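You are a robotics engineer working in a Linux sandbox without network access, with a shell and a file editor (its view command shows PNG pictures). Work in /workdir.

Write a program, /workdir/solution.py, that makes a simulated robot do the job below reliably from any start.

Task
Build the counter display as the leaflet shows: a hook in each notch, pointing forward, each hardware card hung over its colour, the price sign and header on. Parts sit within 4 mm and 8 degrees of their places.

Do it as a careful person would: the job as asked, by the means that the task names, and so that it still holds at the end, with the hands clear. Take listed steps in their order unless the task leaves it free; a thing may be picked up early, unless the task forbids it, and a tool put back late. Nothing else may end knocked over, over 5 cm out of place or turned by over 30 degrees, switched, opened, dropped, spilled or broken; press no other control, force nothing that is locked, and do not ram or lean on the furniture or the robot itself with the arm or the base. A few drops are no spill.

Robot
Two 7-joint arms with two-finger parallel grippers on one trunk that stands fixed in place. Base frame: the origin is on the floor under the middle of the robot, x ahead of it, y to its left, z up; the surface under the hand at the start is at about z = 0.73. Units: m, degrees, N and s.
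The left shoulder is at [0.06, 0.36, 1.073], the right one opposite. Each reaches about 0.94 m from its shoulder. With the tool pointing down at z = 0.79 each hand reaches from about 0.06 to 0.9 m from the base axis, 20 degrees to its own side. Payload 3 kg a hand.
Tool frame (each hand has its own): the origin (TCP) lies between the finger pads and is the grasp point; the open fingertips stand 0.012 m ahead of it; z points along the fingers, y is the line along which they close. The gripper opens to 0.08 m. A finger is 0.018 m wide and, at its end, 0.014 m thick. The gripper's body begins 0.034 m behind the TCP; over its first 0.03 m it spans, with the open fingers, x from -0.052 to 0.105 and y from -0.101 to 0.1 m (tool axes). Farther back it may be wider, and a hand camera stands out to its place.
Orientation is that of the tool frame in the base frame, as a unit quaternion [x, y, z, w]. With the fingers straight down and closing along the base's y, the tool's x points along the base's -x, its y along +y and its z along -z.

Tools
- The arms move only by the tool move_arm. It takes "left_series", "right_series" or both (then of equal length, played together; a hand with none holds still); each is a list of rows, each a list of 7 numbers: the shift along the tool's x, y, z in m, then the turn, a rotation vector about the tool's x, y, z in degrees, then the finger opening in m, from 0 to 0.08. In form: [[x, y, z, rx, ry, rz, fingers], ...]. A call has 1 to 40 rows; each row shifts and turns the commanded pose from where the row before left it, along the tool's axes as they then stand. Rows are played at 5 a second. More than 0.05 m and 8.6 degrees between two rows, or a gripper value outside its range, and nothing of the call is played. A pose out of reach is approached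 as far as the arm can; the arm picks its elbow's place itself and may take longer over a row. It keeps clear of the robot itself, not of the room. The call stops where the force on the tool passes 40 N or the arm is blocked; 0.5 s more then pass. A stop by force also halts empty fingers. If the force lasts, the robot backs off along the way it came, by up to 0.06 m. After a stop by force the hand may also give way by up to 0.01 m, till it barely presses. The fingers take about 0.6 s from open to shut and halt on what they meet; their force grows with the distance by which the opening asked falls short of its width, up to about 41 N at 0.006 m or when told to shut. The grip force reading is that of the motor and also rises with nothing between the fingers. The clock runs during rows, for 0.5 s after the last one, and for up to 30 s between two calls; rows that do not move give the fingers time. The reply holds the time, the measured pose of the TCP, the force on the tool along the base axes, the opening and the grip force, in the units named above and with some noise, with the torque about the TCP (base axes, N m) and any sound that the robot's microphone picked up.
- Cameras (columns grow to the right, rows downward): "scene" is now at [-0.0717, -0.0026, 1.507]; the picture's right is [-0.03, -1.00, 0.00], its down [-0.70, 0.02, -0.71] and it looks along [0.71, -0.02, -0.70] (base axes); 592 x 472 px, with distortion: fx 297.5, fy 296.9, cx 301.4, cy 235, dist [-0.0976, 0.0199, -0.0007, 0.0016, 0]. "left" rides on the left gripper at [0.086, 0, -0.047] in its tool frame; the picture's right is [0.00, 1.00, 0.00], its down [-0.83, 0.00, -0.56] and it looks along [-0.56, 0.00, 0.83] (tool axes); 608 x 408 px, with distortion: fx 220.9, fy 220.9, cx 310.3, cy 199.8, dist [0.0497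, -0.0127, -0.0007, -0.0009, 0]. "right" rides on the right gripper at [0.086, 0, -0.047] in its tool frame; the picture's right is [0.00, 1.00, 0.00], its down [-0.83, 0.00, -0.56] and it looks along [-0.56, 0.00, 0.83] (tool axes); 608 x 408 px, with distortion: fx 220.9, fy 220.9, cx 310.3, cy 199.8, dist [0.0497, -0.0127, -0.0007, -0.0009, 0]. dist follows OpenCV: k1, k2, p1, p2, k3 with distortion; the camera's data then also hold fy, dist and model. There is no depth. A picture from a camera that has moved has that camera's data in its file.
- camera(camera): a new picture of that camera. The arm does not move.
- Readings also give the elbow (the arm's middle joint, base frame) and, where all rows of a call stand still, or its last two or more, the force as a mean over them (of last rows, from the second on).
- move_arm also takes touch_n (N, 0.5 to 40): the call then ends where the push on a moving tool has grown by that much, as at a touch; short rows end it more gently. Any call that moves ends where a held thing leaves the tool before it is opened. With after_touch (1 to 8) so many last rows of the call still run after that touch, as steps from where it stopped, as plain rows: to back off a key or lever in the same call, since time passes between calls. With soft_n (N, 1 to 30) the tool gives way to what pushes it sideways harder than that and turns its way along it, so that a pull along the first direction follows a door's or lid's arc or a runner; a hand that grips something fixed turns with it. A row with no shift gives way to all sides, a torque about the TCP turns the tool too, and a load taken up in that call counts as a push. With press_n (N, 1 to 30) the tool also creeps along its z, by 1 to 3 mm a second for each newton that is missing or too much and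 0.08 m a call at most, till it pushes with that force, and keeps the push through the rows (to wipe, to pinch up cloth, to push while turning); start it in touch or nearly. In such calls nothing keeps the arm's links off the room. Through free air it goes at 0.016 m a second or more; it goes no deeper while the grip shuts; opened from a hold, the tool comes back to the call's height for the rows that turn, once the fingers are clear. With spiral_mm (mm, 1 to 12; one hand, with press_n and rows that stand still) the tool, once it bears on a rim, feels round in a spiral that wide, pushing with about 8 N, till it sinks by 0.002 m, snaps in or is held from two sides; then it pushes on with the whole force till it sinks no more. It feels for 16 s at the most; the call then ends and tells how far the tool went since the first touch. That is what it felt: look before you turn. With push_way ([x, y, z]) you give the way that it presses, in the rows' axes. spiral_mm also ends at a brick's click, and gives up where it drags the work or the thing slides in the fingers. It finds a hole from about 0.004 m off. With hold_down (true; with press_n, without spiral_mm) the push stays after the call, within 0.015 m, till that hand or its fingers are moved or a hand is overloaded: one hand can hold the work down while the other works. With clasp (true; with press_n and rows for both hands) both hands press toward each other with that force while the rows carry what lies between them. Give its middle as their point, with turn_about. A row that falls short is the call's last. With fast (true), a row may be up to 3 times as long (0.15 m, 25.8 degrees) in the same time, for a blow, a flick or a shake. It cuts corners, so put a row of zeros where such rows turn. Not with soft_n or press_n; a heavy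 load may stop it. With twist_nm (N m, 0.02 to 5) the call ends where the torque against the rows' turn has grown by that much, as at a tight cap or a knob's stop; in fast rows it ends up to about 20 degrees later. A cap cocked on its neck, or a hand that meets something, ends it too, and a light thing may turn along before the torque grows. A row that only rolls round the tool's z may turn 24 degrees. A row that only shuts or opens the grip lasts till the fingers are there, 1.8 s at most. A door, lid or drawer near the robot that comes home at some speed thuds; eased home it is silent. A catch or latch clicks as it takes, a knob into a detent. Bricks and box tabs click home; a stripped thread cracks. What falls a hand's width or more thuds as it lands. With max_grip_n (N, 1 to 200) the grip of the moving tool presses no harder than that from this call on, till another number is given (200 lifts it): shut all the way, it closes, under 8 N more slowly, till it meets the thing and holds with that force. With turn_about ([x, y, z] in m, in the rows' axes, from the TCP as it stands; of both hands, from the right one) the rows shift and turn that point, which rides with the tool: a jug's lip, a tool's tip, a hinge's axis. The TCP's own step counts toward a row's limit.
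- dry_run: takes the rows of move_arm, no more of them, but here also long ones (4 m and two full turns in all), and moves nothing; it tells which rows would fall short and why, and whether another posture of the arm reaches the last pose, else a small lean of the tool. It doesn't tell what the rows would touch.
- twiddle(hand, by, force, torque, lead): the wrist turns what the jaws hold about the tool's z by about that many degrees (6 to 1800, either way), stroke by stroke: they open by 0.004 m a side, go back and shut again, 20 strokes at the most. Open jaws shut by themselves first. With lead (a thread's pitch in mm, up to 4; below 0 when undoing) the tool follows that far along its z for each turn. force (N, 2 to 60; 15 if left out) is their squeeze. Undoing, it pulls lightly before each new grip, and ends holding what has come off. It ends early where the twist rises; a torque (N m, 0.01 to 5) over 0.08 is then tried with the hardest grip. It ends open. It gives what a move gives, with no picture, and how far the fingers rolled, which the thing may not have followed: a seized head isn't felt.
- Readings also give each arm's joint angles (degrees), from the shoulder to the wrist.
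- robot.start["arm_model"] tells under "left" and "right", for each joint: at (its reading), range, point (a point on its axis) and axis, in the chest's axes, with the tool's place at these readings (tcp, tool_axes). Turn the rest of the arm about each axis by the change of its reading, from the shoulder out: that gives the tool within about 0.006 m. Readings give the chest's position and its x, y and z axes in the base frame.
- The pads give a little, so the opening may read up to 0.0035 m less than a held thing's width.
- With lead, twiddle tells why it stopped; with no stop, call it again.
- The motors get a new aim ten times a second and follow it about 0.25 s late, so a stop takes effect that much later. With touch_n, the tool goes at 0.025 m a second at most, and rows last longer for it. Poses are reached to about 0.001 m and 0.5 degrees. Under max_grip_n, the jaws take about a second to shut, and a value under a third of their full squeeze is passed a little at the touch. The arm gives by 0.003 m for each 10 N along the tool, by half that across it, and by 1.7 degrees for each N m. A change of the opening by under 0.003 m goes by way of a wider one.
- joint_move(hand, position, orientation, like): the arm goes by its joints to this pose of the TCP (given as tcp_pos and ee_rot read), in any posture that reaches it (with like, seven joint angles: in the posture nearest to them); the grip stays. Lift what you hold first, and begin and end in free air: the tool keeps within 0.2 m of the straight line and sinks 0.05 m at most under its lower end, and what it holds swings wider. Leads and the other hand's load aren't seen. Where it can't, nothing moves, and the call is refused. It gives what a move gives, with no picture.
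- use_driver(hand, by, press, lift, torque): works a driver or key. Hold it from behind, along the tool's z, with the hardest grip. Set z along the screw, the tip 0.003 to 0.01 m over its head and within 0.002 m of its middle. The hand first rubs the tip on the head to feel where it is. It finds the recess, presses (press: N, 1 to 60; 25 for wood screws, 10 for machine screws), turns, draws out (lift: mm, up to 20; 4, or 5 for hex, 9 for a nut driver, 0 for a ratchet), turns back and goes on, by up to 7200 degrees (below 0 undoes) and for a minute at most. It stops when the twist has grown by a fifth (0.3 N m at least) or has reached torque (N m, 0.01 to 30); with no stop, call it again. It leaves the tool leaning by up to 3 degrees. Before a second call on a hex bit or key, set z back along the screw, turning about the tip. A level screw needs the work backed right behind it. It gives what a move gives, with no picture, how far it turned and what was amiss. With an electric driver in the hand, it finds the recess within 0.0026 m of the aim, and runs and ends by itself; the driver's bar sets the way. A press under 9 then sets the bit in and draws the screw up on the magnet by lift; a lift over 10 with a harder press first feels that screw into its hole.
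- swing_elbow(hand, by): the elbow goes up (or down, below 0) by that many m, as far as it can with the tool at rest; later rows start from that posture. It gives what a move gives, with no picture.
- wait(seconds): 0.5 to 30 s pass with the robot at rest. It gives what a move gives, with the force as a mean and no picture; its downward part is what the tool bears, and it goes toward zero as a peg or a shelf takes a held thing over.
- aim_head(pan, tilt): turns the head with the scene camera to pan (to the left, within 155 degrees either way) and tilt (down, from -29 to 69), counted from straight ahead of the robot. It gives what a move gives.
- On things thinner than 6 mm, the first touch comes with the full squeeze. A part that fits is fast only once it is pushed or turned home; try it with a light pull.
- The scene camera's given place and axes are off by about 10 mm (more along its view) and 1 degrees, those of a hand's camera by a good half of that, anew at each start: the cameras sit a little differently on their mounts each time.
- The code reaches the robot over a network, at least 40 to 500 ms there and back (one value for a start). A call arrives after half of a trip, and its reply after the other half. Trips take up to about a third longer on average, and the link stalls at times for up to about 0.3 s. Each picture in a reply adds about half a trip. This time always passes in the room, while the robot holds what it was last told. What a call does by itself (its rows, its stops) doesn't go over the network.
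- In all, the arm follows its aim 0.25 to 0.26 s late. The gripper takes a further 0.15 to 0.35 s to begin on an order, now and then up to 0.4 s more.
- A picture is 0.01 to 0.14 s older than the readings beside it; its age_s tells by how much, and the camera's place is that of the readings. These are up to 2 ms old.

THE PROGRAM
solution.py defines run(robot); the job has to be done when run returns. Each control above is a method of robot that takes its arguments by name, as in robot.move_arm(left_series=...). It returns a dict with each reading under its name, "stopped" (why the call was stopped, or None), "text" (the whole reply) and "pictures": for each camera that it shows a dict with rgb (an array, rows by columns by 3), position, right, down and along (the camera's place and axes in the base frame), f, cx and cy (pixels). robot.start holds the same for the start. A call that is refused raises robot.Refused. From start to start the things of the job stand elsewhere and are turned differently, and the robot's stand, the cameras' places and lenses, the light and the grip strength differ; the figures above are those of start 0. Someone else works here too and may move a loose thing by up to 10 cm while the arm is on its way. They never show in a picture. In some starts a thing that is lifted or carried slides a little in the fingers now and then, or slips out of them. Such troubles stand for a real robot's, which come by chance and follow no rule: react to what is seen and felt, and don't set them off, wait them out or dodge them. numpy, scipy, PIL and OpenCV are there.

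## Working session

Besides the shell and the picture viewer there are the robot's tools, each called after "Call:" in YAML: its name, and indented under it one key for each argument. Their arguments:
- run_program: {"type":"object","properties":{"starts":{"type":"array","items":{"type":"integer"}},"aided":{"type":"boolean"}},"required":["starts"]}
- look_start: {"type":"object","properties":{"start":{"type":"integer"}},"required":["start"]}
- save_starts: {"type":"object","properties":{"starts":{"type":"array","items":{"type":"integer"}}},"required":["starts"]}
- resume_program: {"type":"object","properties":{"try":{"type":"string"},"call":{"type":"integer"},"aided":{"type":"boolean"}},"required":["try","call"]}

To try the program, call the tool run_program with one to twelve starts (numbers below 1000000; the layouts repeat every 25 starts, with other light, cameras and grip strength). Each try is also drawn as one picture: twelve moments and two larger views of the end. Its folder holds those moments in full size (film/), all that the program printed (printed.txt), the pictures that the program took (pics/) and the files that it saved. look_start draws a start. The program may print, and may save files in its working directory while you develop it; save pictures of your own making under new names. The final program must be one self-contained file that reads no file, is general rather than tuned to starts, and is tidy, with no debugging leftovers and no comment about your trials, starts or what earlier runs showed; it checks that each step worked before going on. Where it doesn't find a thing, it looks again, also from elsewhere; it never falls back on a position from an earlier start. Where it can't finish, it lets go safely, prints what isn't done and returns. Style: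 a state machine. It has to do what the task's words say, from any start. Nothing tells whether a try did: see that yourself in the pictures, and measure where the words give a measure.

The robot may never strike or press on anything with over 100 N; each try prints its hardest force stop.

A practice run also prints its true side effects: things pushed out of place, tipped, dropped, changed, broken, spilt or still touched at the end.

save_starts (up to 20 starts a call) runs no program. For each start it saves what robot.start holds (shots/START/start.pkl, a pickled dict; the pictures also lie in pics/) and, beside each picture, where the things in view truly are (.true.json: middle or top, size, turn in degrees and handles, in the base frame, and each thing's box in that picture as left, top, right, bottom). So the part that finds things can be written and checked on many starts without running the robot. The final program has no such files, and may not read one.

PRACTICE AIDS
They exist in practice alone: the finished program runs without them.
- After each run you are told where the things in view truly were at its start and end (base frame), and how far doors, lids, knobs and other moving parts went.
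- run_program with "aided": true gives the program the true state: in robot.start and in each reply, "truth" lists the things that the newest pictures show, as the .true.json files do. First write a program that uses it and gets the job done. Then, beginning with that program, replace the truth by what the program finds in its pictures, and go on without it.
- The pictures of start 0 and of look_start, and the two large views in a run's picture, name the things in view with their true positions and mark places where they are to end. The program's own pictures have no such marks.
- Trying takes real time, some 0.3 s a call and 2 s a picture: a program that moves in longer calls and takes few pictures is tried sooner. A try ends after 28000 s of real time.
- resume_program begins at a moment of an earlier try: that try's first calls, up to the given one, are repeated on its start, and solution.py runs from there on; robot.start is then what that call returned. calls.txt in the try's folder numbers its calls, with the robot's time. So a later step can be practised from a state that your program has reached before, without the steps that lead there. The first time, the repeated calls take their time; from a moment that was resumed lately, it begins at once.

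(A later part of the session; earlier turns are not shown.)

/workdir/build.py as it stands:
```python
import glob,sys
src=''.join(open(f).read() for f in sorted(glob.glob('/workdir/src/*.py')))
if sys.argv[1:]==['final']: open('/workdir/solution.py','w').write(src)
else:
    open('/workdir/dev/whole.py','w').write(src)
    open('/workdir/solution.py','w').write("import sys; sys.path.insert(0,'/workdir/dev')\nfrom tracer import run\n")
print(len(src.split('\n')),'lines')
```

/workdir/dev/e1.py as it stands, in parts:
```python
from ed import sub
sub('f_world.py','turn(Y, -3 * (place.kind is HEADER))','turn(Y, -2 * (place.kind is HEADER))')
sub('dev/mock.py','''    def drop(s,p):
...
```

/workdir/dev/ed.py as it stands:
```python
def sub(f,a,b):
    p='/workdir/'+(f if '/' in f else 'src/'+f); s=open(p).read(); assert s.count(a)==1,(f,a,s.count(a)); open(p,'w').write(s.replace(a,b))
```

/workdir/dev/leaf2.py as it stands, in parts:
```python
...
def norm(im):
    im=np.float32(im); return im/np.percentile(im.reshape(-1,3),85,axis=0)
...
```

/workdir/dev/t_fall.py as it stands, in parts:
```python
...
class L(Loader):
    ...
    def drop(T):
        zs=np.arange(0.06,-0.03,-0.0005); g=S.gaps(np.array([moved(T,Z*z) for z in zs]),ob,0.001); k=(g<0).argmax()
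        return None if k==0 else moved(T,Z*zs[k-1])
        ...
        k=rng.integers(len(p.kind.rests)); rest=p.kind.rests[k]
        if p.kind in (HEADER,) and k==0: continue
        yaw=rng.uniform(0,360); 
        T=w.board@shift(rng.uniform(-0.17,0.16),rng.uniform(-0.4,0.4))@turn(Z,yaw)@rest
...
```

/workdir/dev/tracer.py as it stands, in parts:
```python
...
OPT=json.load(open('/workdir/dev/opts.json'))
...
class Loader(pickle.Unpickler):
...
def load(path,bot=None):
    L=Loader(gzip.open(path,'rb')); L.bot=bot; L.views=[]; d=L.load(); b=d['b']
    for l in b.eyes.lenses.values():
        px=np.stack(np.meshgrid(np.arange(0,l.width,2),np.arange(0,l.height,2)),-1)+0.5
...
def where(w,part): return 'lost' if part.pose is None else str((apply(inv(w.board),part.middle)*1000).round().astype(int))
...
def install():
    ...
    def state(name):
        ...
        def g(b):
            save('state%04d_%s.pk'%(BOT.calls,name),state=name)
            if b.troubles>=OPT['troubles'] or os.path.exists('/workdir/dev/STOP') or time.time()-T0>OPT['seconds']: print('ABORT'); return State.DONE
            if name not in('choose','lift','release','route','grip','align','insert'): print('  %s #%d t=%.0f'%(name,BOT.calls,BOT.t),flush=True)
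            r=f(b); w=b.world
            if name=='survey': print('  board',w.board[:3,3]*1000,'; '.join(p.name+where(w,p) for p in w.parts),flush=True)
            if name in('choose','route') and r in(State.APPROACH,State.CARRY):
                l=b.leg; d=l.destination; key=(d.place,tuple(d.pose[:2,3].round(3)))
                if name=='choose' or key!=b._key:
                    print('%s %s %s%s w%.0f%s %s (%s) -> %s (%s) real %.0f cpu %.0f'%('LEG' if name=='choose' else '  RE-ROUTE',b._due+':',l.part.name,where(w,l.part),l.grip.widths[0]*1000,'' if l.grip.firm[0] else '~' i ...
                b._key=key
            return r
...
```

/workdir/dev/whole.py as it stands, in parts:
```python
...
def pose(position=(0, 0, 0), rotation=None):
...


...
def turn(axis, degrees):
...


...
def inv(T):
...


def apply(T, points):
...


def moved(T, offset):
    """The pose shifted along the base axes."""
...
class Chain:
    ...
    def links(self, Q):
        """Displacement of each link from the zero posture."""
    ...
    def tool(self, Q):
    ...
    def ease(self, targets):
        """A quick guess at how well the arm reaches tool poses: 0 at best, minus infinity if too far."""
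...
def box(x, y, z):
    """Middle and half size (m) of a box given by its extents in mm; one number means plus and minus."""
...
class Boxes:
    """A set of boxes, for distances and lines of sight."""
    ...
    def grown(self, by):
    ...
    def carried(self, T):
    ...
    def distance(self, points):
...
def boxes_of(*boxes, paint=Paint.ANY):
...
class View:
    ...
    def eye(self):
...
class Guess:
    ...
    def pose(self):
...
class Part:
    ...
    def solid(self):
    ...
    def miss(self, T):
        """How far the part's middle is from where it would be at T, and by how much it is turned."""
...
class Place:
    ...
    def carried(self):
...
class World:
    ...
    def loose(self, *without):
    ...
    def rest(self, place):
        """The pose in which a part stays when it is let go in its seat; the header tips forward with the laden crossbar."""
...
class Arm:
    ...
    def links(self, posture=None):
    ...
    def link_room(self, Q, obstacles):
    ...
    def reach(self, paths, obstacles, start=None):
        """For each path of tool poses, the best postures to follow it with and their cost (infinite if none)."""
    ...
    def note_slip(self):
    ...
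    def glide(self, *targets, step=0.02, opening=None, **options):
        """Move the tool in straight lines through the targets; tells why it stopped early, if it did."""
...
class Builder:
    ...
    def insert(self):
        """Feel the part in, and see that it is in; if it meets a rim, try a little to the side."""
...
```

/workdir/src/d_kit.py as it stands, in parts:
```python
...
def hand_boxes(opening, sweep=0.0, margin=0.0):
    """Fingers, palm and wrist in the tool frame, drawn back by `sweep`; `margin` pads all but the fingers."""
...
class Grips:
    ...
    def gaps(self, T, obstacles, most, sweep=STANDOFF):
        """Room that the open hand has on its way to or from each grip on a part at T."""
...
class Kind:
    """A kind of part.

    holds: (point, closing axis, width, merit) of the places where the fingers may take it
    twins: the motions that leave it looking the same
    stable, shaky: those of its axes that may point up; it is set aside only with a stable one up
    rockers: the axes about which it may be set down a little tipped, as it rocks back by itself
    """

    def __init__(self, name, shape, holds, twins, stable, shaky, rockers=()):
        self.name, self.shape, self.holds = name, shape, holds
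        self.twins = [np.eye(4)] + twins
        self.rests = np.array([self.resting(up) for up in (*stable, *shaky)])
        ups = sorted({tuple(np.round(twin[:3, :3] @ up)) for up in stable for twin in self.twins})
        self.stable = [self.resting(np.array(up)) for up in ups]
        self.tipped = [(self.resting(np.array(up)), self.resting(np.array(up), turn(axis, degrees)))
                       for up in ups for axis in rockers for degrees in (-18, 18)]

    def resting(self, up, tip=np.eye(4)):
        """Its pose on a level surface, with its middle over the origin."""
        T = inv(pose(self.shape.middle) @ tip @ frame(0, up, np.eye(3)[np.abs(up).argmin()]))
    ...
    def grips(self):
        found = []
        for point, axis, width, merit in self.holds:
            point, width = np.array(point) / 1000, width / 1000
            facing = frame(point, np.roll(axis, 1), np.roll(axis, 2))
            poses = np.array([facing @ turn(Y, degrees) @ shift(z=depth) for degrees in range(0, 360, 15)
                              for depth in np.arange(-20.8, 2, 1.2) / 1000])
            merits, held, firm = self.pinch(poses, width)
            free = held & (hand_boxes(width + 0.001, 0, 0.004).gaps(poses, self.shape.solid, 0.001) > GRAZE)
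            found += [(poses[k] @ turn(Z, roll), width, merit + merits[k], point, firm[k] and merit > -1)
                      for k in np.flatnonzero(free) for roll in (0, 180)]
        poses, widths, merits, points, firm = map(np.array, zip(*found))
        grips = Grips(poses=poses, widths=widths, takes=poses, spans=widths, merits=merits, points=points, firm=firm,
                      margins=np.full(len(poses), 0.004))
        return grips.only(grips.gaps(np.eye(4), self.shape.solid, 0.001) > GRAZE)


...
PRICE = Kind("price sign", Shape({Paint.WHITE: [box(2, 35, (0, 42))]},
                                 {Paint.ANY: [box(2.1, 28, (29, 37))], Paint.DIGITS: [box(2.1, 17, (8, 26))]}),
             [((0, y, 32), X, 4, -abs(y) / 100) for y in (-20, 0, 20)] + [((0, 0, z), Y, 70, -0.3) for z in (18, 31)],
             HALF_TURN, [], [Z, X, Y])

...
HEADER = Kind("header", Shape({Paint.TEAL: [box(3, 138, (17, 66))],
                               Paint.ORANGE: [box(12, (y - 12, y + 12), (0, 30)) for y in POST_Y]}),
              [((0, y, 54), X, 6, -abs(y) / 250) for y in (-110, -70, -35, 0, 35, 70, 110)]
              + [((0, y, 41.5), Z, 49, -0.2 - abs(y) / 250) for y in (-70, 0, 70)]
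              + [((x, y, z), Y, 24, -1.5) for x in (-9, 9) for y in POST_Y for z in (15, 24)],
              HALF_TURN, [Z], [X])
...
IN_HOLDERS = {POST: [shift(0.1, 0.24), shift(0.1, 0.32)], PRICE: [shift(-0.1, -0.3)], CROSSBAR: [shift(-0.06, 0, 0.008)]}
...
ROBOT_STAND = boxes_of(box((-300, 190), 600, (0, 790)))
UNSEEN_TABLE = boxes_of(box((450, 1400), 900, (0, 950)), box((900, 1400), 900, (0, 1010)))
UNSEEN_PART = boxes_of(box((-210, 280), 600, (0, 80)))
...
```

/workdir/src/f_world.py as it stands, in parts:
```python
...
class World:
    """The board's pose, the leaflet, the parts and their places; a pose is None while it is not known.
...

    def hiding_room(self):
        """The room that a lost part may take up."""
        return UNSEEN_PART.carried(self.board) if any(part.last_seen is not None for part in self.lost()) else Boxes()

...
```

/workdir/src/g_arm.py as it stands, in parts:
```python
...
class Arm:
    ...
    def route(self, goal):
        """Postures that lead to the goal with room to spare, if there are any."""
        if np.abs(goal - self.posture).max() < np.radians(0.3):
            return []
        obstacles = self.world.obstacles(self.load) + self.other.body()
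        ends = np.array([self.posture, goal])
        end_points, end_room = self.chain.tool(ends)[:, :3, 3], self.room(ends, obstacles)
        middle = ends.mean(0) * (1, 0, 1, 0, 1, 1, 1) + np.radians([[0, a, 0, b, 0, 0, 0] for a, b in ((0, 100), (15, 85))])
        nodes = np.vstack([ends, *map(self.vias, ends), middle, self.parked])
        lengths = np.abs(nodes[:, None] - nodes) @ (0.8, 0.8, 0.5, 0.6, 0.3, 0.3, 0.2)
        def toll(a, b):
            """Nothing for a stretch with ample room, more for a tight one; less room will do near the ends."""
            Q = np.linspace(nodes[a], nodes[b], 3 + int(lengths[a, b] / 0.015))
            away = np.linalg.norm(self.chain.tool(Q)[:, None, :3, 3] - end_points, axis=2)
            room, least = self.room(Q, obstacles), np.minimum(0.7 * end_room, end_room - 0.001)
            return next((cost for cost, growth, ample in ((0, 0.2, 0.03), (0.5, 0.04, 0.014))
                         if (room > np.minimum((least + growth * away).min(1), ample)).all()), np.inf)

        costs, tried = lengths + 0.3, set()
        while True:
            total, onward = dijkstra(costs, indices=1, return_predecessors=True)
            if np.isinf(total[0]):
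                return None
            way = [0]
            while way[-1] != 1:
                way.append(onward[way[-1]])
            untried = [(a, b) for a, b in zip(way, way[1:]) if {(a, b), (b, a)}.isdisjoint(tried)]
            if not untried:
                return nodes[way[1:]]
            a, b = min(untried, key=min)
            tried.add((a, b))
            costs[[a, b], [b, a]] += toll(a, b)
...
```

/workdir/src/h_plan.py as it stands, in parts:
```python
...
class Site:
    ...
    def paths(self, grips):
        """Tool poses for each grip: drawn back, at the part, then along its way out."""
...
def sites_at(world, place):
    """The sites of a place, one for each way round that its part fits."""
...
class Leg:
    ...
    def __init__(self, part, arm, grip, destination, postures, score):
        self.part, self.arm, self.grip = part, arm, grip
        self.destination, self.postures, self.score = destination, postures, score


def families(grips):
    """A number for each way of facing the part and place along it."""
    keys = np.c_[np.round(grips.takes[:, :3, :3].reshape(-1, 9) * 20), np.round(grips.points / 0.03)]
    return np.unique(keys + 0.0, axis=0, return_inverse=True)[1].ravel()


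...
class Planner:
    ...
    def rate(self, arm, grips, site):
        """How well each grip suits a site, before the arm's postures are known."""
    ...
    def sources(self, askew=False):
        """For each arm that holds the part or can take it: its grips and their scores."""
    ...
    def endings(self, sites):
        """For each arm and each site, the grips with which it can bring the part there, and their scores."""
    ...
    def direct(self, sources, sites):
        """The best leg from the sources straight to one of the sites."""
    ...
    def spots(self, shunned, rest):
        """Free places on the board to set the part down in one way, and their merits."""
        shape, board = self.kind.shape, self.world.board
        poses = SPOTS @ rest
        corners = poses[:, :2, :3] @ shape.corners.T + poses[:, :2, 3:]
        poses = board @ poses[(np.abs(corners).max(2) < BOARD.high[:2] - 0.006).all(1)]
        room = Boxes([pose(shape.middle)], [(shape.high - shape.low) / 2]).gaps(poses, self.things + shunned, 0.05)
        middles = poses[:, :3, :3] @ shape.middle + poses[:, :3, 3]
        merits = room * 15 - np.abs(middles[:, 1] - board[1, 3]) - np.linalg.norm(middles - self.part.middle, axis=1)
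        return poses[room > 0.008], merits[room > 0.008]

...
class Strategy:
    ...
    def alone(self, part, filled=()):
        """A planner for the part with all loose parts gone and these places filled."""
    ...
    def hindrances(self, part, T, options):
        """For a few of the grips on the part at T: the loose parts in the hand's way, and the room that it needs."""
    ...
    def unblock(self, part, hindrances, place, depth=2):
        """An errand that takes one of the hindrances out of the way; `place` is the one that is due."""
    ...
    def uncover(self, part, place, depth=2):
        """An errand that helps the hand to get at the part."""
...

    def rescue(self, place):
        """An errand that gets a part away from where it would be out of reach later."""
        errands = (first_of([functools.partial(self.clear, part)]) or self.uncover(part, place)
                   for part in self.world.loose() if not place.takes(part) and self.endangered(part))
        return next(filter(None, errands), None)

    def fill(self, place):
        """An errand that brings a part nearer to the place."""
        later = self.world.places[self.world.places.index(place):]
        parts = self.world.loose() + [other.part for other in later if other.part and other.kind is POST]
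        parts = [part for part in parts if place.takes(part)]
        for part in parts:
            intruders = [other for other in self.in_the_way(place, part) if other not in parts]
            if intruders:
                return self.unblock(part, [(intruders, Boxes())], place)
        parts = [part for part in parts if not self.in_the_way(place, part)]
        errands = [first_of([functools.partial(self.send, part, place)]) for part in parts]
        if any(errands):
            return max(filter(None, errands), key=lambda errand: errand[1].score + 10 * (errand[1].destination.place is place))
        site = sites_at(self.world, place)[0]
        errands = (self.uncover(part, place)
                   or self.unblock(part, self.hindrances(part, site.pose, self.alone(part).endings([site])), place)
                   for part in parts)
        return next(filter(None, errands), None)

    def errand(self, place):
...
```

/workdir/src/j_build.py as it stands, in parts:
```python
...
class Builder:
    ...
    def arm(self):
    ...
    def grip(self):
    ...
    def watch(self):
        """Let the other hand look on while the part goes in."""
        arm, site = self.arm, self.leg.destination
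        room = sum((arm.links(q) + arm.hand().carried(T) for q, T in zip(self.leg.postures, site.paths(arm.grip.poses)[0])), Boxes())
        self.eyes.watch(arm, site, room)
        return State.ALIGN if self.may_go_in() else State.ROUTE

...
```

```bash
cd /workdir/dev && python - <<'EOF'
from ed import sub
sub('d_kit.py','''    rockers: the axes about which it may be set down a little tipped, as it rocks back by itself
    """

    def __init__(self, name, shape, holds, twins, stable, shaky, rockers=()):
        self.name, self.shape, self.holds = name, shape, holds
''','''    rockers: the axes about which it may be set down a little tipped, as it rocks back by itself
    light: whether the slightest pinch holds it firmly enough
    """

    def __init__(self, name, shape, holds, twins, stable, shaky, rockers=(), light=False):
        self.name, self.shape, self.holds, self.light = name, shape, holds, light
''')
sub('d_kit.py','point, firm[k] and merit > -1)','point, firm[k] and merit > -1 or self.light)')
sub('d_kit.py','HALF_TURN, [], [Z, X, Y])','HALF_TURN, [], [Z, X, Y], light=True)')
sub('h_plan.py','''        site = sites_at(self.world, place)[0]
        errands = (self.uncover(part, place)
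                   or self.unblock(part, self.hindrances(part, site.pose, self.alone(part).endings([site])), place)
                   for part in parts)
        return next(filter(None, errands), None)
''','''        return next(filter(None, (self.uncover(part, place) or self.make_way(part, place) for part in parts)), None)
''')
sub('h_plan.py','''    def rescue(self, place):
''','''    def make_way(self, part, place):
        """An errand that gives the hand room at a place: for a grip in which the part can be had now, or else for any."""
        planner, sites = self.alone(part), sites_at(self.world, place)
        leg = planner.direct(planner.sources(), sites)
        if not leg:
            return self.unblock(part, self.hindrances(part, sites[0].pose, planner.endings(sites[:1])), place)
        room = leg.room().grown(0.01)
        others = [other for other in self.world.loose(part) if room.gaps(np.eye(4)[None], other.solid, 0.002)[0] < 0]
        return self.unblock(part, [(others, room)], place)

    def rescue(self, place):
''')
sub('h_plan.py','''        self.destination, self.postures, self.score = destination, postures, score
''','''        self.destination, self.postures, self.score = destination, postures, score

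    def room(self):
        """The room that the arm, the hand and the part take up at the destination."""
        hand = hand_boxes(self.grip.widths[0]) + self.part.shape.solid.carried(inv(self.grip.poses[0]))
        return sum((self.arm.links(q) + hand.carried(T) for q, T in zip(self.postures, self.destination.paths(self.grip.poses)[0])),
                   Boxes())
''')
sub('j_build.py','''        arm, site = self.arm, self.leg.destination
        room = sum((arm.links(q) + arm.hand().carried(T) for q, T in zip(self.leg.postures, site.paths(arm.grip.poses)[0])), Boxes())
        self.eyes.watch(arm, site, room)
''','''        self.eyes.watch(self.arm, self.leg.destination, self.leg.room())
''')
EOF
cd .. && python build.py && (timeout 550 python dev/t_fall.py price 24 1 > /tmp/f_h.txt 2>&1 &  timeout 550 python dev/t_fall.py price 24 2 > /tmp/f_c.txt 2>&1; wait); cat /tmp/f_h.txt /tmp/f_c.txt | grep -v "| price  w[0-9]*>price sign |" | cut -c1-200
```

```text
2793 lines
price sign [-122  359    2] up [ 1. -0. -0.] | crossb w14>spot; NONE Z [ 0.3  1.  -0. ] src [('left', {70: 20}), ('right', {70: 1})] | 36s
price sign [79 31 18] up [ 1. -0.  0.] | crossb w14>spot; crossb w14>spot; header w6>spot; NONE (drag) Z [-0.2  1.   0. ] src [] | 22s
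price sign [-10 385  35] up [-0.  1. -0.] | crossb w14>spot; NONE Z [ 1.   0.2 -0. ] src [('left', {4: 282}), ('right', {4: 7})] | 19s
price sign [ 32 334   2] up [ 1. -0. -0.] | NONE Z [ 1.   0.2 -0. ] src [('left', {70: 18})] | 15s
price sign [  26 -192   27] up [ 1. -0. -0.] | NONE Z [ 0.8  0.6 -0. ] src [('right', {70: 80})] | 15s
price sign [ -1 202  35] up [0. 1. 0.] | header w6>spot; crossb w14>spot; NONE Z [-0.1  1.   0. ] src [('left', {4: 301}), ('right', {4: 66})] | 9s
price sign [ 148 -280    2] up [ 1. -0. -0.] | header w6>spot; NONE Z [ 0.9  0.3 -0. ] src [('right', {70: 6})] | 13s
price sign [-31  72  36] up [ 1.  -0.  -0.1] | NONE Z [ 0.6  0.8 -0.1] src [('left', {70: 130}), ('right', {70: 130})] | 19s
price sign [ 39 -96  18] up [ 1. -0.  0.] | crossb w14>spot; price  w70>price sign | 11s
price 16 of 24
price sign [-108 -356    9] up [ 1.  -0.2 -0. ] | header w6>spot; crossb w14>spot; NONE (drag) Z [ 1.  -0.1 -0. ] src [] | 18s
price sign [-30 107  21] up [ 0.9  0.4 -0.2] | header w6>spot; header w6>spot; header w6>spot; header w6>spot; header w6>spot; header w6>spot | 37s
price sign [ -41 -250   35] up [0. 1. 0.] | NONE Z [-0.9  0.4  0. ] src [('left', {4: 76}), ('right', {4: 345})] | 2s
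price sign [124 220  24] up [1. 0. 0.] | header w6>spot; crossb w14>spot; header w6>spot; NONE Z [ 0.1 -1.   0. ] src [('left', {70: 22})] | 16s
price sign [114 -49  18] up [ 1.  0. -0.] | crossb w14>spot; crossb w14>spot; header w6>spot; NONE Z [ 0.6 -0.8 -0. ] src [] | 13s
price sign [104  -2  18] up [ 1.  0. -0.] | crossb w14>spot; crossb w14>spot; header w6>spot; NONE (drag) Z [ 0.7 -0.8 -0. ] src [] | 15s
price sign [ -36 -243   41] up [-0.   0.9 -0.4] | header w6>spot; header w6>spot; crossb w14>spot; NONE Z [-0.9 -0.1 -0.4] src [('right', {4: 300})] | 14s
price sign [  29 -310   35] up [-0.  1. -0.] | header w6>spot; crossb w14>spot; crossb w14>spot; NONE Z [ 0.9 -0.4 -0. ] src [('right', {4: 279})] | 10s
price sign [-72 342  35] up [-0.  1. -0.] | crossb w14>spot; crossb w14>spot; header w6>spot; NONE Z [ 0.3 -1.  -0. ] src [('left', {4: 318})] | 10s
price sign [-151  386    8] up [ 1.  -0.1 -0. ] | crossb w14>spot; NONE Z [-0.6  0.8 -0. ] src [('left', {70: 200})] | 29s
price sign [130 369  19] up [ 1.  -0.2  0. ] | crossb w24>spot; NONE Z [-1.  -0.2  0. ] src [('left', {70: 87})] | 17s
price 13 of 24
```

```bash
cd /workdir && timeout 200 python dev/t_fall.py price 9 1 >/dev/null; cat > /tmp/q6.py <<'EOF'
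import sys,glob
sys.path.insert(0,'/workdir/dev')
from tracer import *
class L(Loader):
    def persistent_load(s,p): return None if p[0]=='view' else Loader.persistent_load(s,p)
for n in sys.argv[1:]:
    f,i,T=pickle.load(open('/tmp/fall_price_%s.pk'%n,'rb'))
    l=L(gzip.open(f,'rb')); l.views=[]; b=l.load()['b']; w=b.world; S=b.strategy; p=w.parts[i]; p.pose=T
    for a in b.rig.arms: b.rig.readings[a.side+'_joint angles']=np.degrees(a.parked)
    P=S.alone(p); print(n,where(w,p),T[:3,0].round(1),T[:3,2].round(1),w.board[:3,3], [(q.name,where(w,q)) for q in w.parts[:2]])
    place=w.places[2]
    key=lambda g:[(int(round(np.degrees(np.arctan2(-T[2,2],abs(T[0,2]))))),'camtop' if T[2,0]>0 else 'cambot',int(pt[2]*1000),bool(fi)) for T,pt,fi in zip(g.poses,g.points,g.firm)]
    for a,g,sc in P.sources():
        for site in sites_at(w,place):
            r=P.rate(a,g,site); ease=a.chain.ease(site.paths(g.poses)).min(1); gg=g.gaps(site.pose,P.ground,0.02); gt=g.gaps(site.pose,P.things,0.02)
            for k,kk in enumerate(key(g)):
                if kk[:2]==(15,'camtop'):
                    Q,c=a.reach(site.paths(g.poses[[k]]),P.obstacles)
                    print('  ',a.side,kk,'rate %.2f ease %.2f ground %.1f things %.1f'%(r[k],ease[k],gg[k]*1000,gt[k]*1000),c,np.degrees(Q[0,1]),'link %.1f'%(1000*a.link_room(Q[0],P.obstacles).min()))
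EOF
python /tmp/q6.py 8
```

```text
8 [ 32 334   2] [ 0. -0.  1.] [ 1.   0.2 -0. ] [ 0.7 -0.1  0.7] [('crossbar', '[   2 -200   13]'), ('header', '[-126    0   33]')]
   left (15, 'camtop', 18, True) rate -inf ease -inf ground -10.1 things -26.1 [inf] [24.8 35.   0.  90.   0.  45.  15. ] link -36.3
   left (15, 'camtop', 31, True) rate -inf ease -inf ground 2.9 things -13.1 [inf] [24.8 35.   0.  90.   0.  45.  15. ] link -33.8
   left (15, 'camtop', 18, True) rate -inf ease -0.03 ground -9.4 things 0.5 [0.3] [  37.4   63.1    1.3   76.6 -124.7   46.8  -34.3] link 26.8
   left (15, 'camtop', 31, True) rate -0.03 ease -0.03 ground 3.6 things 13.5 [0.2] [  37.4   61.3    1.1   77.9 -124.3   46.4  -34.7] link 39.8
```

```bash
cd /workdir/dev && python - <<'EOF'
from ed import sub
sub('d_kit.py','HALF_TURN, [], [Z, X, Y], light=True)','HALF_TURN, [Z], [X, Y], light=True)')
sub('h_plan.py','''        """Free places on the board to set the part down in one way, and their merits."""
        shape, board = self.kind.shape, self.world.board
''','''        """Free places on the board to set the part down in one way, and their merits; the price sign stands only in its holder."""
        shape, board = self.kind.shape, self.world.board
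        if self.kind is PRICE and rest[2, 2] > 0.99:
            poses = board @ IN_HOLDERS[PRICE][0] @ np.array(self.kind.twins)
            poses = poses[(shape.solid.gaps(poses, self.things + shunned, 0.001) > 0) & (self.part.miss(poses[0])[0] > 0.01)]
            return poses, np.zeros(len(poses))
''')
sub('dev/t_fall.py',"        if p.kind in (HEADER,) and k==0: continue\n","        if p.kind in (HEADER,PRICE) and k!=1: continue\n")
EOF
cd .. && python build.py && (timeout 550 python dev/t_fall.py price 20 1 > /tmp/f_h.txt 2>&1 &  timeout 550 python dev/t_fall.py price 20 2 > /tmp/f_c.txt 2>&1; wait); cat /tmp/f_h.txt /tmp/f_c.txt | cut -c1-200
```

```text
2797 lines
price sign [-122  359    2] up [ 1. -0. -0.] | crossb w14>spot; NONE Z [ 0.3  1.  -0. ] src [('left', {70: 20}), ('right', {70: 1})] | 54s
price sign [-35  40  20] up [ 0.7 -0.1 -0.7] | header w6>spot; header w6>spot; NONE Z [ 0.7  0.3 -0.7] src [('left', {70: 20}), ('right', {70: 24})] | 30s
price sign [ -37 -237   12] up [ 1.  -0.  -0.1] | crossb w24>spot; header w6>spot; price  w70~>spot; price  w4>price sign | 8s
price sign [147 180   9] up [ 1.  -0.3 -0.1] | crossb w14>spot; crossb w14>spot; header w6>spot; NONE Z [ 0.1  1.  -0.1] src [] | 12s
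price sign [-117  376    2] up [1. 0. 0.] | price  w70>price sign | 0s
price sign [ 36 221   2] up [ 1. -0.  0.] | NONE Z [-0.7  0.7  0. ] src [('left', {70: 1})] | 26s
price sign [ 42 282   2] up [ 1. -0.  0.] | header w6>spot; crossb w14>spot; NONE Z [-0.4  0.9  0. ] src [('left', {70: 10})] | 22s
price sign [107   8  18] up [1. 0. 0.] | crossb w24>spot; NONE Z [-1.  -0.1  0. ] src [('right', {70: 12})] | 24s
price sign [-121  256   19] up [ 0.9 -0.3  0.4] | price  w70>price sign | 0s
price sign [-143  284    2] up [1. 0. 0.] | price  w70>price sign | 0s
price sign [-168  117    2] up [ 1. -0.  0.] | price  w70>price sign | 0s
price sign [-31  72  28] up [ 1.  -0.3 -0. ] | header w6>spot; NONE (drag) Z [ 0.6  0.8 -0. ] src [] | 43s
price sign [103 308  24] up [ 1. -0. -0.] | header w6>spot; header w6>spot; crossb w14>spot; NONE Z [ 0.5  0.9 -0. ] src [('left', {70: 44})] | 20s
price sign [  84 -231   13] up [1. 0. 0.] | price  w70>spot; price  w4>price sign | 1s
price sign [-65 153  32] up [ 1.  -0.1  0.1] | header w6>spot; price  w70>price sign | 8s
price sign [-83 -63  22] up [ 0.8  0.6 -0. ] | header w6>spot; NONE (drag) Z [-0.  1. -0.] src [] | 33s
price sign [-44 180   2] up [ 1.  0. -0.] | header w6>spot; crossb w14>spot; NONE Z [ 0.7 -0.7 -0. ] src [('left', {70: 4}), ('right', {70: 4})] | 17s
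price sign [116 106  22] up [0.8 0.6 0. ] | header w6>spot; crossb w14>spot; NONE Z [-0.3 -1.   0. ] src [] | 9s
price sign [-105  397    2] up [ 1.  0. -0.] | crossb w14>spot; header w6>spot; price  w70>price sign | 34s
price sign [ 49 -35  24] up [1.  0.1 0. ] | header w6>spot; crossb w14>spot; NONE Z [-0.5 -0.9  0. ] src [('right', {70: 2})] | 14s
price 8 of 20
price sign [ 28 183  18] up [ 1. -0. -0.] | price  w70~>spot; price  w4>price sign | 2s
price sign [  16 -280   12] up [ 1.   0.  -0.1] | red ca w46>spot; crossb w14>spot; NONE (drag) Z [ 0.8 -0.5 -0.1] src [] | 40s
price sign [-30 107  21] up [ 0.9  0.4 -0.2] | header w6>spot; header w6>spot; NONE Z [ 0.8 -0.5 -0.2] src [('left', {70: 3})] | 50s
price sign [-56   9  35] up [ 1. -0.  0.] | header w6>spot; price  w70>price sign | 5s
price sign [-135 -316    8] up [ 1.  -0.1  0. ] | header w6>spot; crossb w14>spot; NONE Z [ 0.9 -0.4  0. ] src [('right', {70: 2})] | 17s
price sign [110 116  30] up [ 0.8  0.  -0.6] | header w6>spot; crossb w14>spot; crossb w14>spot; NONE Z [ 0.7 -0.3 -0.6] src [] | 25s
price sign [ 26 290   2] up [ 1.  0. -0.] | crossb w24>spot; NONE Z [ 0.1 -1.  -0. ] src [('left', {70: 36})] | 31s
price sign [ 33 263   2] up [ 1. -0. -0.] | NONE Z [ 0.6  0.8 -0. ] src [('left', {70: 12})] | 27s
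price sign [-58  18   2] up [ 1.  0. -0.] | NONE Z [ 0.9 -0.4 -0. ] src [('left', {70: 4}), ('right', {70: 7})] | 25s
price sign [-19 318   7] up [1.  0.  0.2] | crossb w14>spot; NONE Z [ 0.9 -0.3  0.2] src [('left', {70: 47}), ('right', {70: 2})] | 25s
price sign [ 25 213  10] up [ 1.  -0.2 -0. ] | hook w16>spot; crossb w14>spot; NONE (drag) Z [ 0.2  1.  -0. ] src [] | 56s
price sign [-113 -255    9] up [ 0.9 -0.  -0.3] | header w6>spot; NONE Z [-0.9  0.3 -0.3] src [('right', {70: 24})] | 32s
price sign [-163  266   16] up [0.9 0.3 0.2] | price  w70>price sign | 0s
price sign [35  3 26] up [ 1.   0.1 -0. ] | header w6>spot; NONE Z [-0.1 -1.  -0. ] src [('right', {70: 59})] | 30s
price sign [ -3 372   2] up [ 1.  0. -0.] | NONE Z [ 0.7 -0.7 -0. ] src [('left', {70: 18})] | 22s
price sign [-72 342   2] up [ 1. -0. -0.] | crossb w14>spot; NONE Z [-0.3  1.  -0. ] src [('left', {70: 18})] | 50s
price sign [-134 -354    2] up [ 1. -0. -0.] | price  w70~>spot; price  w4>price sign | 2s
price sign [ -65 -361   14] up [ 1.  -0.1 -0.2] | crossb w14>spot; NONE Z [-0.3 -0.9 -0.2] src [('right', {70: 74})] | 29s
price sign [   3 -395   12] up [1. 0. 0.] | price  w70>spot; price  w4>price sign | 1s
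price sign [  32 -172   18] up [1. 0. 0.] | price  w70>spot; price  w4>price sign | 1s
price 6 of 20
```

```bash
cd /workdir/dev && python - <<'EOF'
from ed import sub
sub('g_arm.py','''        """Postures that lead to the goal with room to spare, if there are any."""''','''        """Postures that lead to the goal with room to spare, if there are any; a load is kept low and over the board."""''')
sub('g_arm.py','''        costs, tried = lengths + 0.3, set()
''','''        costs, tried = lengths + 0.3, set()
        if self.load:
            points = self.chain.tool(nodes)[:, :3, 3]
            perils = self.world.peril(points)
            costs += 15 * (perils[:, None] + perils) * np.linalg.norm(points[:, None] - points, axis=2)
''')
sub('f_world.py','''    def hiding_room(self):
''','''    def peril(self, points):
        """How far beyond easy reach a part might bounce if it fell from each of the points."""
        points = apply(inv(self.board), points)
        return np.maximum(EASY_REACH.distance(points) + 0.4 * points[:, 2], 0)

    def hiding_room(self):
''')
sub('d_kit.py','''UNSEEN_TABLE =''','''EASY_REACH = boxes_of(box((-210, 130), 520, 2000))
UNSEEN_TABLE =''')
EOF
cd .. && python build.py && cat > /tmp/q7.py <<'EOF'
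import sys,glob
sys.path.insert(0,'/workdir/dev')
from tracer import *
class L(Loader):
    def persistent_load(s,p): return None if p[0]=='view' else Loader.persistent_load(s,p)
peril=World.peril; tt=[0,0]; n=0; ch=0
for f in sorted(glob.glob('runs/023_start1[01]*/state*_carry.pk')):
    l=L(gzip.open(f,'rb')); l.views=[]; b=l.load()['b']; a=b.arm; w=b.world
    b.rig.readings[a.other.side+'_joint angles']=np.degrees(a.other.parked); T=a.other.chain.tool(a.other.parked[None])[0]
    b.rig.readings[a.other.side+'_tcp_pos']=T[:3,3]; b.rig.readings[a.other.side+'_ee_rot']=Rotation.from_matrix(T[:3,:3]).as_quat()
    out=[]
    for k in (0,1):
        World.peril=(lambda s,p:np.zeros(len(p))) if k==0 else peril
        t=time.time(); way=a.route(b.leg.postures[-1]); tt[k]+=time.time()-t
        out.append('none' if way is None else ' '.join(str((apply(inv(w.board),T[:3,3])*1000).round().astype(int)) for T in a.chain.tool(np.vstack([a.posture,*way]))))
    n+=1
    if out[0]!=out[1]: ch+=1; print(f[9:],b.part.name,'\n   ',out[0],'\n   ',out[1],flush=True)
print(n,ch,tt)
EOF
python /tmp/q7.py | tail -70
```

```text
2807 lines
start107/state0073_carry.pk post 
    [ 91 240 226] [117 -93 316] [  76 -150  256] 
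    [ 91 240 226] [  76 -150  256]
start107/state0268_carry.pk hook 
    [  86 -100  238] [  86 -105  297] [  86 -105  237] 
    [  86 -100  238] [  86 -105  237]
start107/state0345_carry.pk hook 
    [-64 223  74] [-112  275  194] [ 60  26 360] [ 86 -39 240] 
    [-64 223  74] [-64 223 194] [ 14   8 360] [ 86 -39 240]
start107/state0386_carry.pk hook 
    [-32 417  71] [ 70 121 357] [ 85  36 237] 
    [-32 417  71] [  7 151 267] [ 85  36 237]
start107/state0432_carry.pk hook 
    [189 341  71] [165 272 271] [ 83 111 309] [ 83 111 249] 
    [189 341  71] [ 83 151 318] [ 83 111 249]
start115/state0276_carry.pk hook 
    [-150  271   70] [-150  271  190] [ 66 -37 295] [  86 -104  235] 
    [-150  271   70] [-97 225 190] [ 66 -37 295] [  86 -104  235]
start115/state0335_carry.pk hook 
    [  85 -104  236] [ 21 -15 546] [-59 -29  62] 
    [  85 -104  236] [-50 -72 436] [-59 -29  62]
start115/state0435_carry.pk hook 
    [-152  271   69] [ 64 -38 356] [  85 -105  236] 
    [-152  271   69] [-99 226 189] [ 64 -38 296] [  85 -105  236]
start115/state0653_carry.pk hook 
    [-44 245  70] [-109  188  190] [ 85  77 304] [ 85  38 235] 
    [-44 245  70] [-109  188  190] [  6 152 265] [ 85  38 235]
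start115/state0703_carry.pk hook 
    [-61 -29  68] [-118  -75  268] [-25 271 177] [-45 204  57] 
    [-61 -29  68] [-103   -1  188] [-45 204  57]
start115/state0726_carry.pk hook 
    [-48 204  71] [-53  80 436] [ 84 102 236] 
    [-48 204  71] [-28 271 131] [-53  80 266] [ 84 102 236]
start115/state0764_carry.pk red card 
    [  34 -437   68] [  74 -220  539] [-58 161 190] [-19 103 130] 
    [  34 -437   68] [  25 -365  268] [-61  75 250] [-19 103 130]
start117/state0281_carry.pk hook 
    [-62 144  72] [-103  201  192] [  36 -116  358] [  85 -105  238] 
    [-62 144  72] [-103  201  192] [ 20 -48 358] [  85 -105  238]
start117/state0348_carry.pk hook 
    [-78 145  70] [-119  202  190] [  59 -119  355] [ 85 -37 235] 
    [-78 145  70] [-119  202  190] [  -8 -141  265] [ 85 -37 235]
start117/state0390_carry.pk hook 
    [ 27 422  83] [ 65 118 369] [ 75  33 249] 
    [ 27 422  83] [ 27 422 203] [ -3  -5 369] [ 75  33 249]
start117/state0434_carry.pk hook 
    [137 418  70] [ 86 139 354] [ 85 104 245] 
    [137 418  70] [ 40 124 365] [ 85 104 245]
start119/state0096_carry.pk post 
    [ 89 239 190] [ 47 213 310] [  74 -150  220] 
    [ 89 239 190] [ 33 238 247] [  74 -150  220]
start119/state0321_carry.pk hook 
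    [-102  237   69] [-117  225  269] [ 86 -35 235] 
    [-102  237   69] [-72 171 269] [ 86 -35 235]
start119/state0366_carry.pk hook 
    [ 24 416  83] [ 70 120 369] [ 76  34 249] 
    [ 24 416  83] [ 26 387 196] [ -3   0 369] [ 76  34 249]
start119/state0401_carry.pk hook 
    [173 335  69] [150 332 185] [-18 288 179] [-45 224  59] 
    [173 335  69] [ 55 356  99] [-18 288 119] [-45 224  59]
start119/state0677_carry.pk blue card 
    [-192 -236   69] [-312 -165   99] [-86 -33 212] [-28 -34 137] 
    [-192 -236   69] [-213 -222  183] [-86 -33 212] [-28 -34 137]
94 21 [20.00986933708191, 17.800530672073364]
```

```bash
cd /workdir/dev && python - <<'EOF'
from ed import sub
sub('dev/tracer.py','''            r=f(b); w=b.world
''','''            drop=OPT.get('drop',{}).get(os.getcwd().split('start')[-1])
            if name=='carry' and drop and drop[0]==b.part.kind.name and not getattr(b,'_dropped',0) and b.place:
                b._dropped=1; a=b.arm; m=b.part.middle; ax=b.part.pose[:3,1]*np.sign(b.part.pose[1,1]); print('TEST DROP',flush=True)
                a.glide(moved(a.aim,np.array(drop[2])/1000)); m=b.part.middle; a.glide(pose(m)@turn(ax,drop[1])@pose(-m)@a.aim); a.glide(a.aim,opening=0.06); a.note_slip()
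            r=f(b); w=b.world
''')
EOF
echo '{"troubles":14,"seconds":4200,"drop":{"125":["header",35,[30,0,20]],"126":["header",-35,[30,0,20]],"130":["price sign",-20,[-20,50,30]]}}' > opts.json; cd ..; python build.py; cd dev; timeout 550 python mock.py 10 0.03 5 | tail -3; tail -3 ../runs/mock10_5/printed.txt; rm -rf /tmp/src_bak14; cp -r ../src /tmp/src_bak14
```

```text
2807 lines
The display is built.
end t=753 real 142 cpu 141 mem 392 calls 499 pics 190 troubles 0
TRUE: all in place
```

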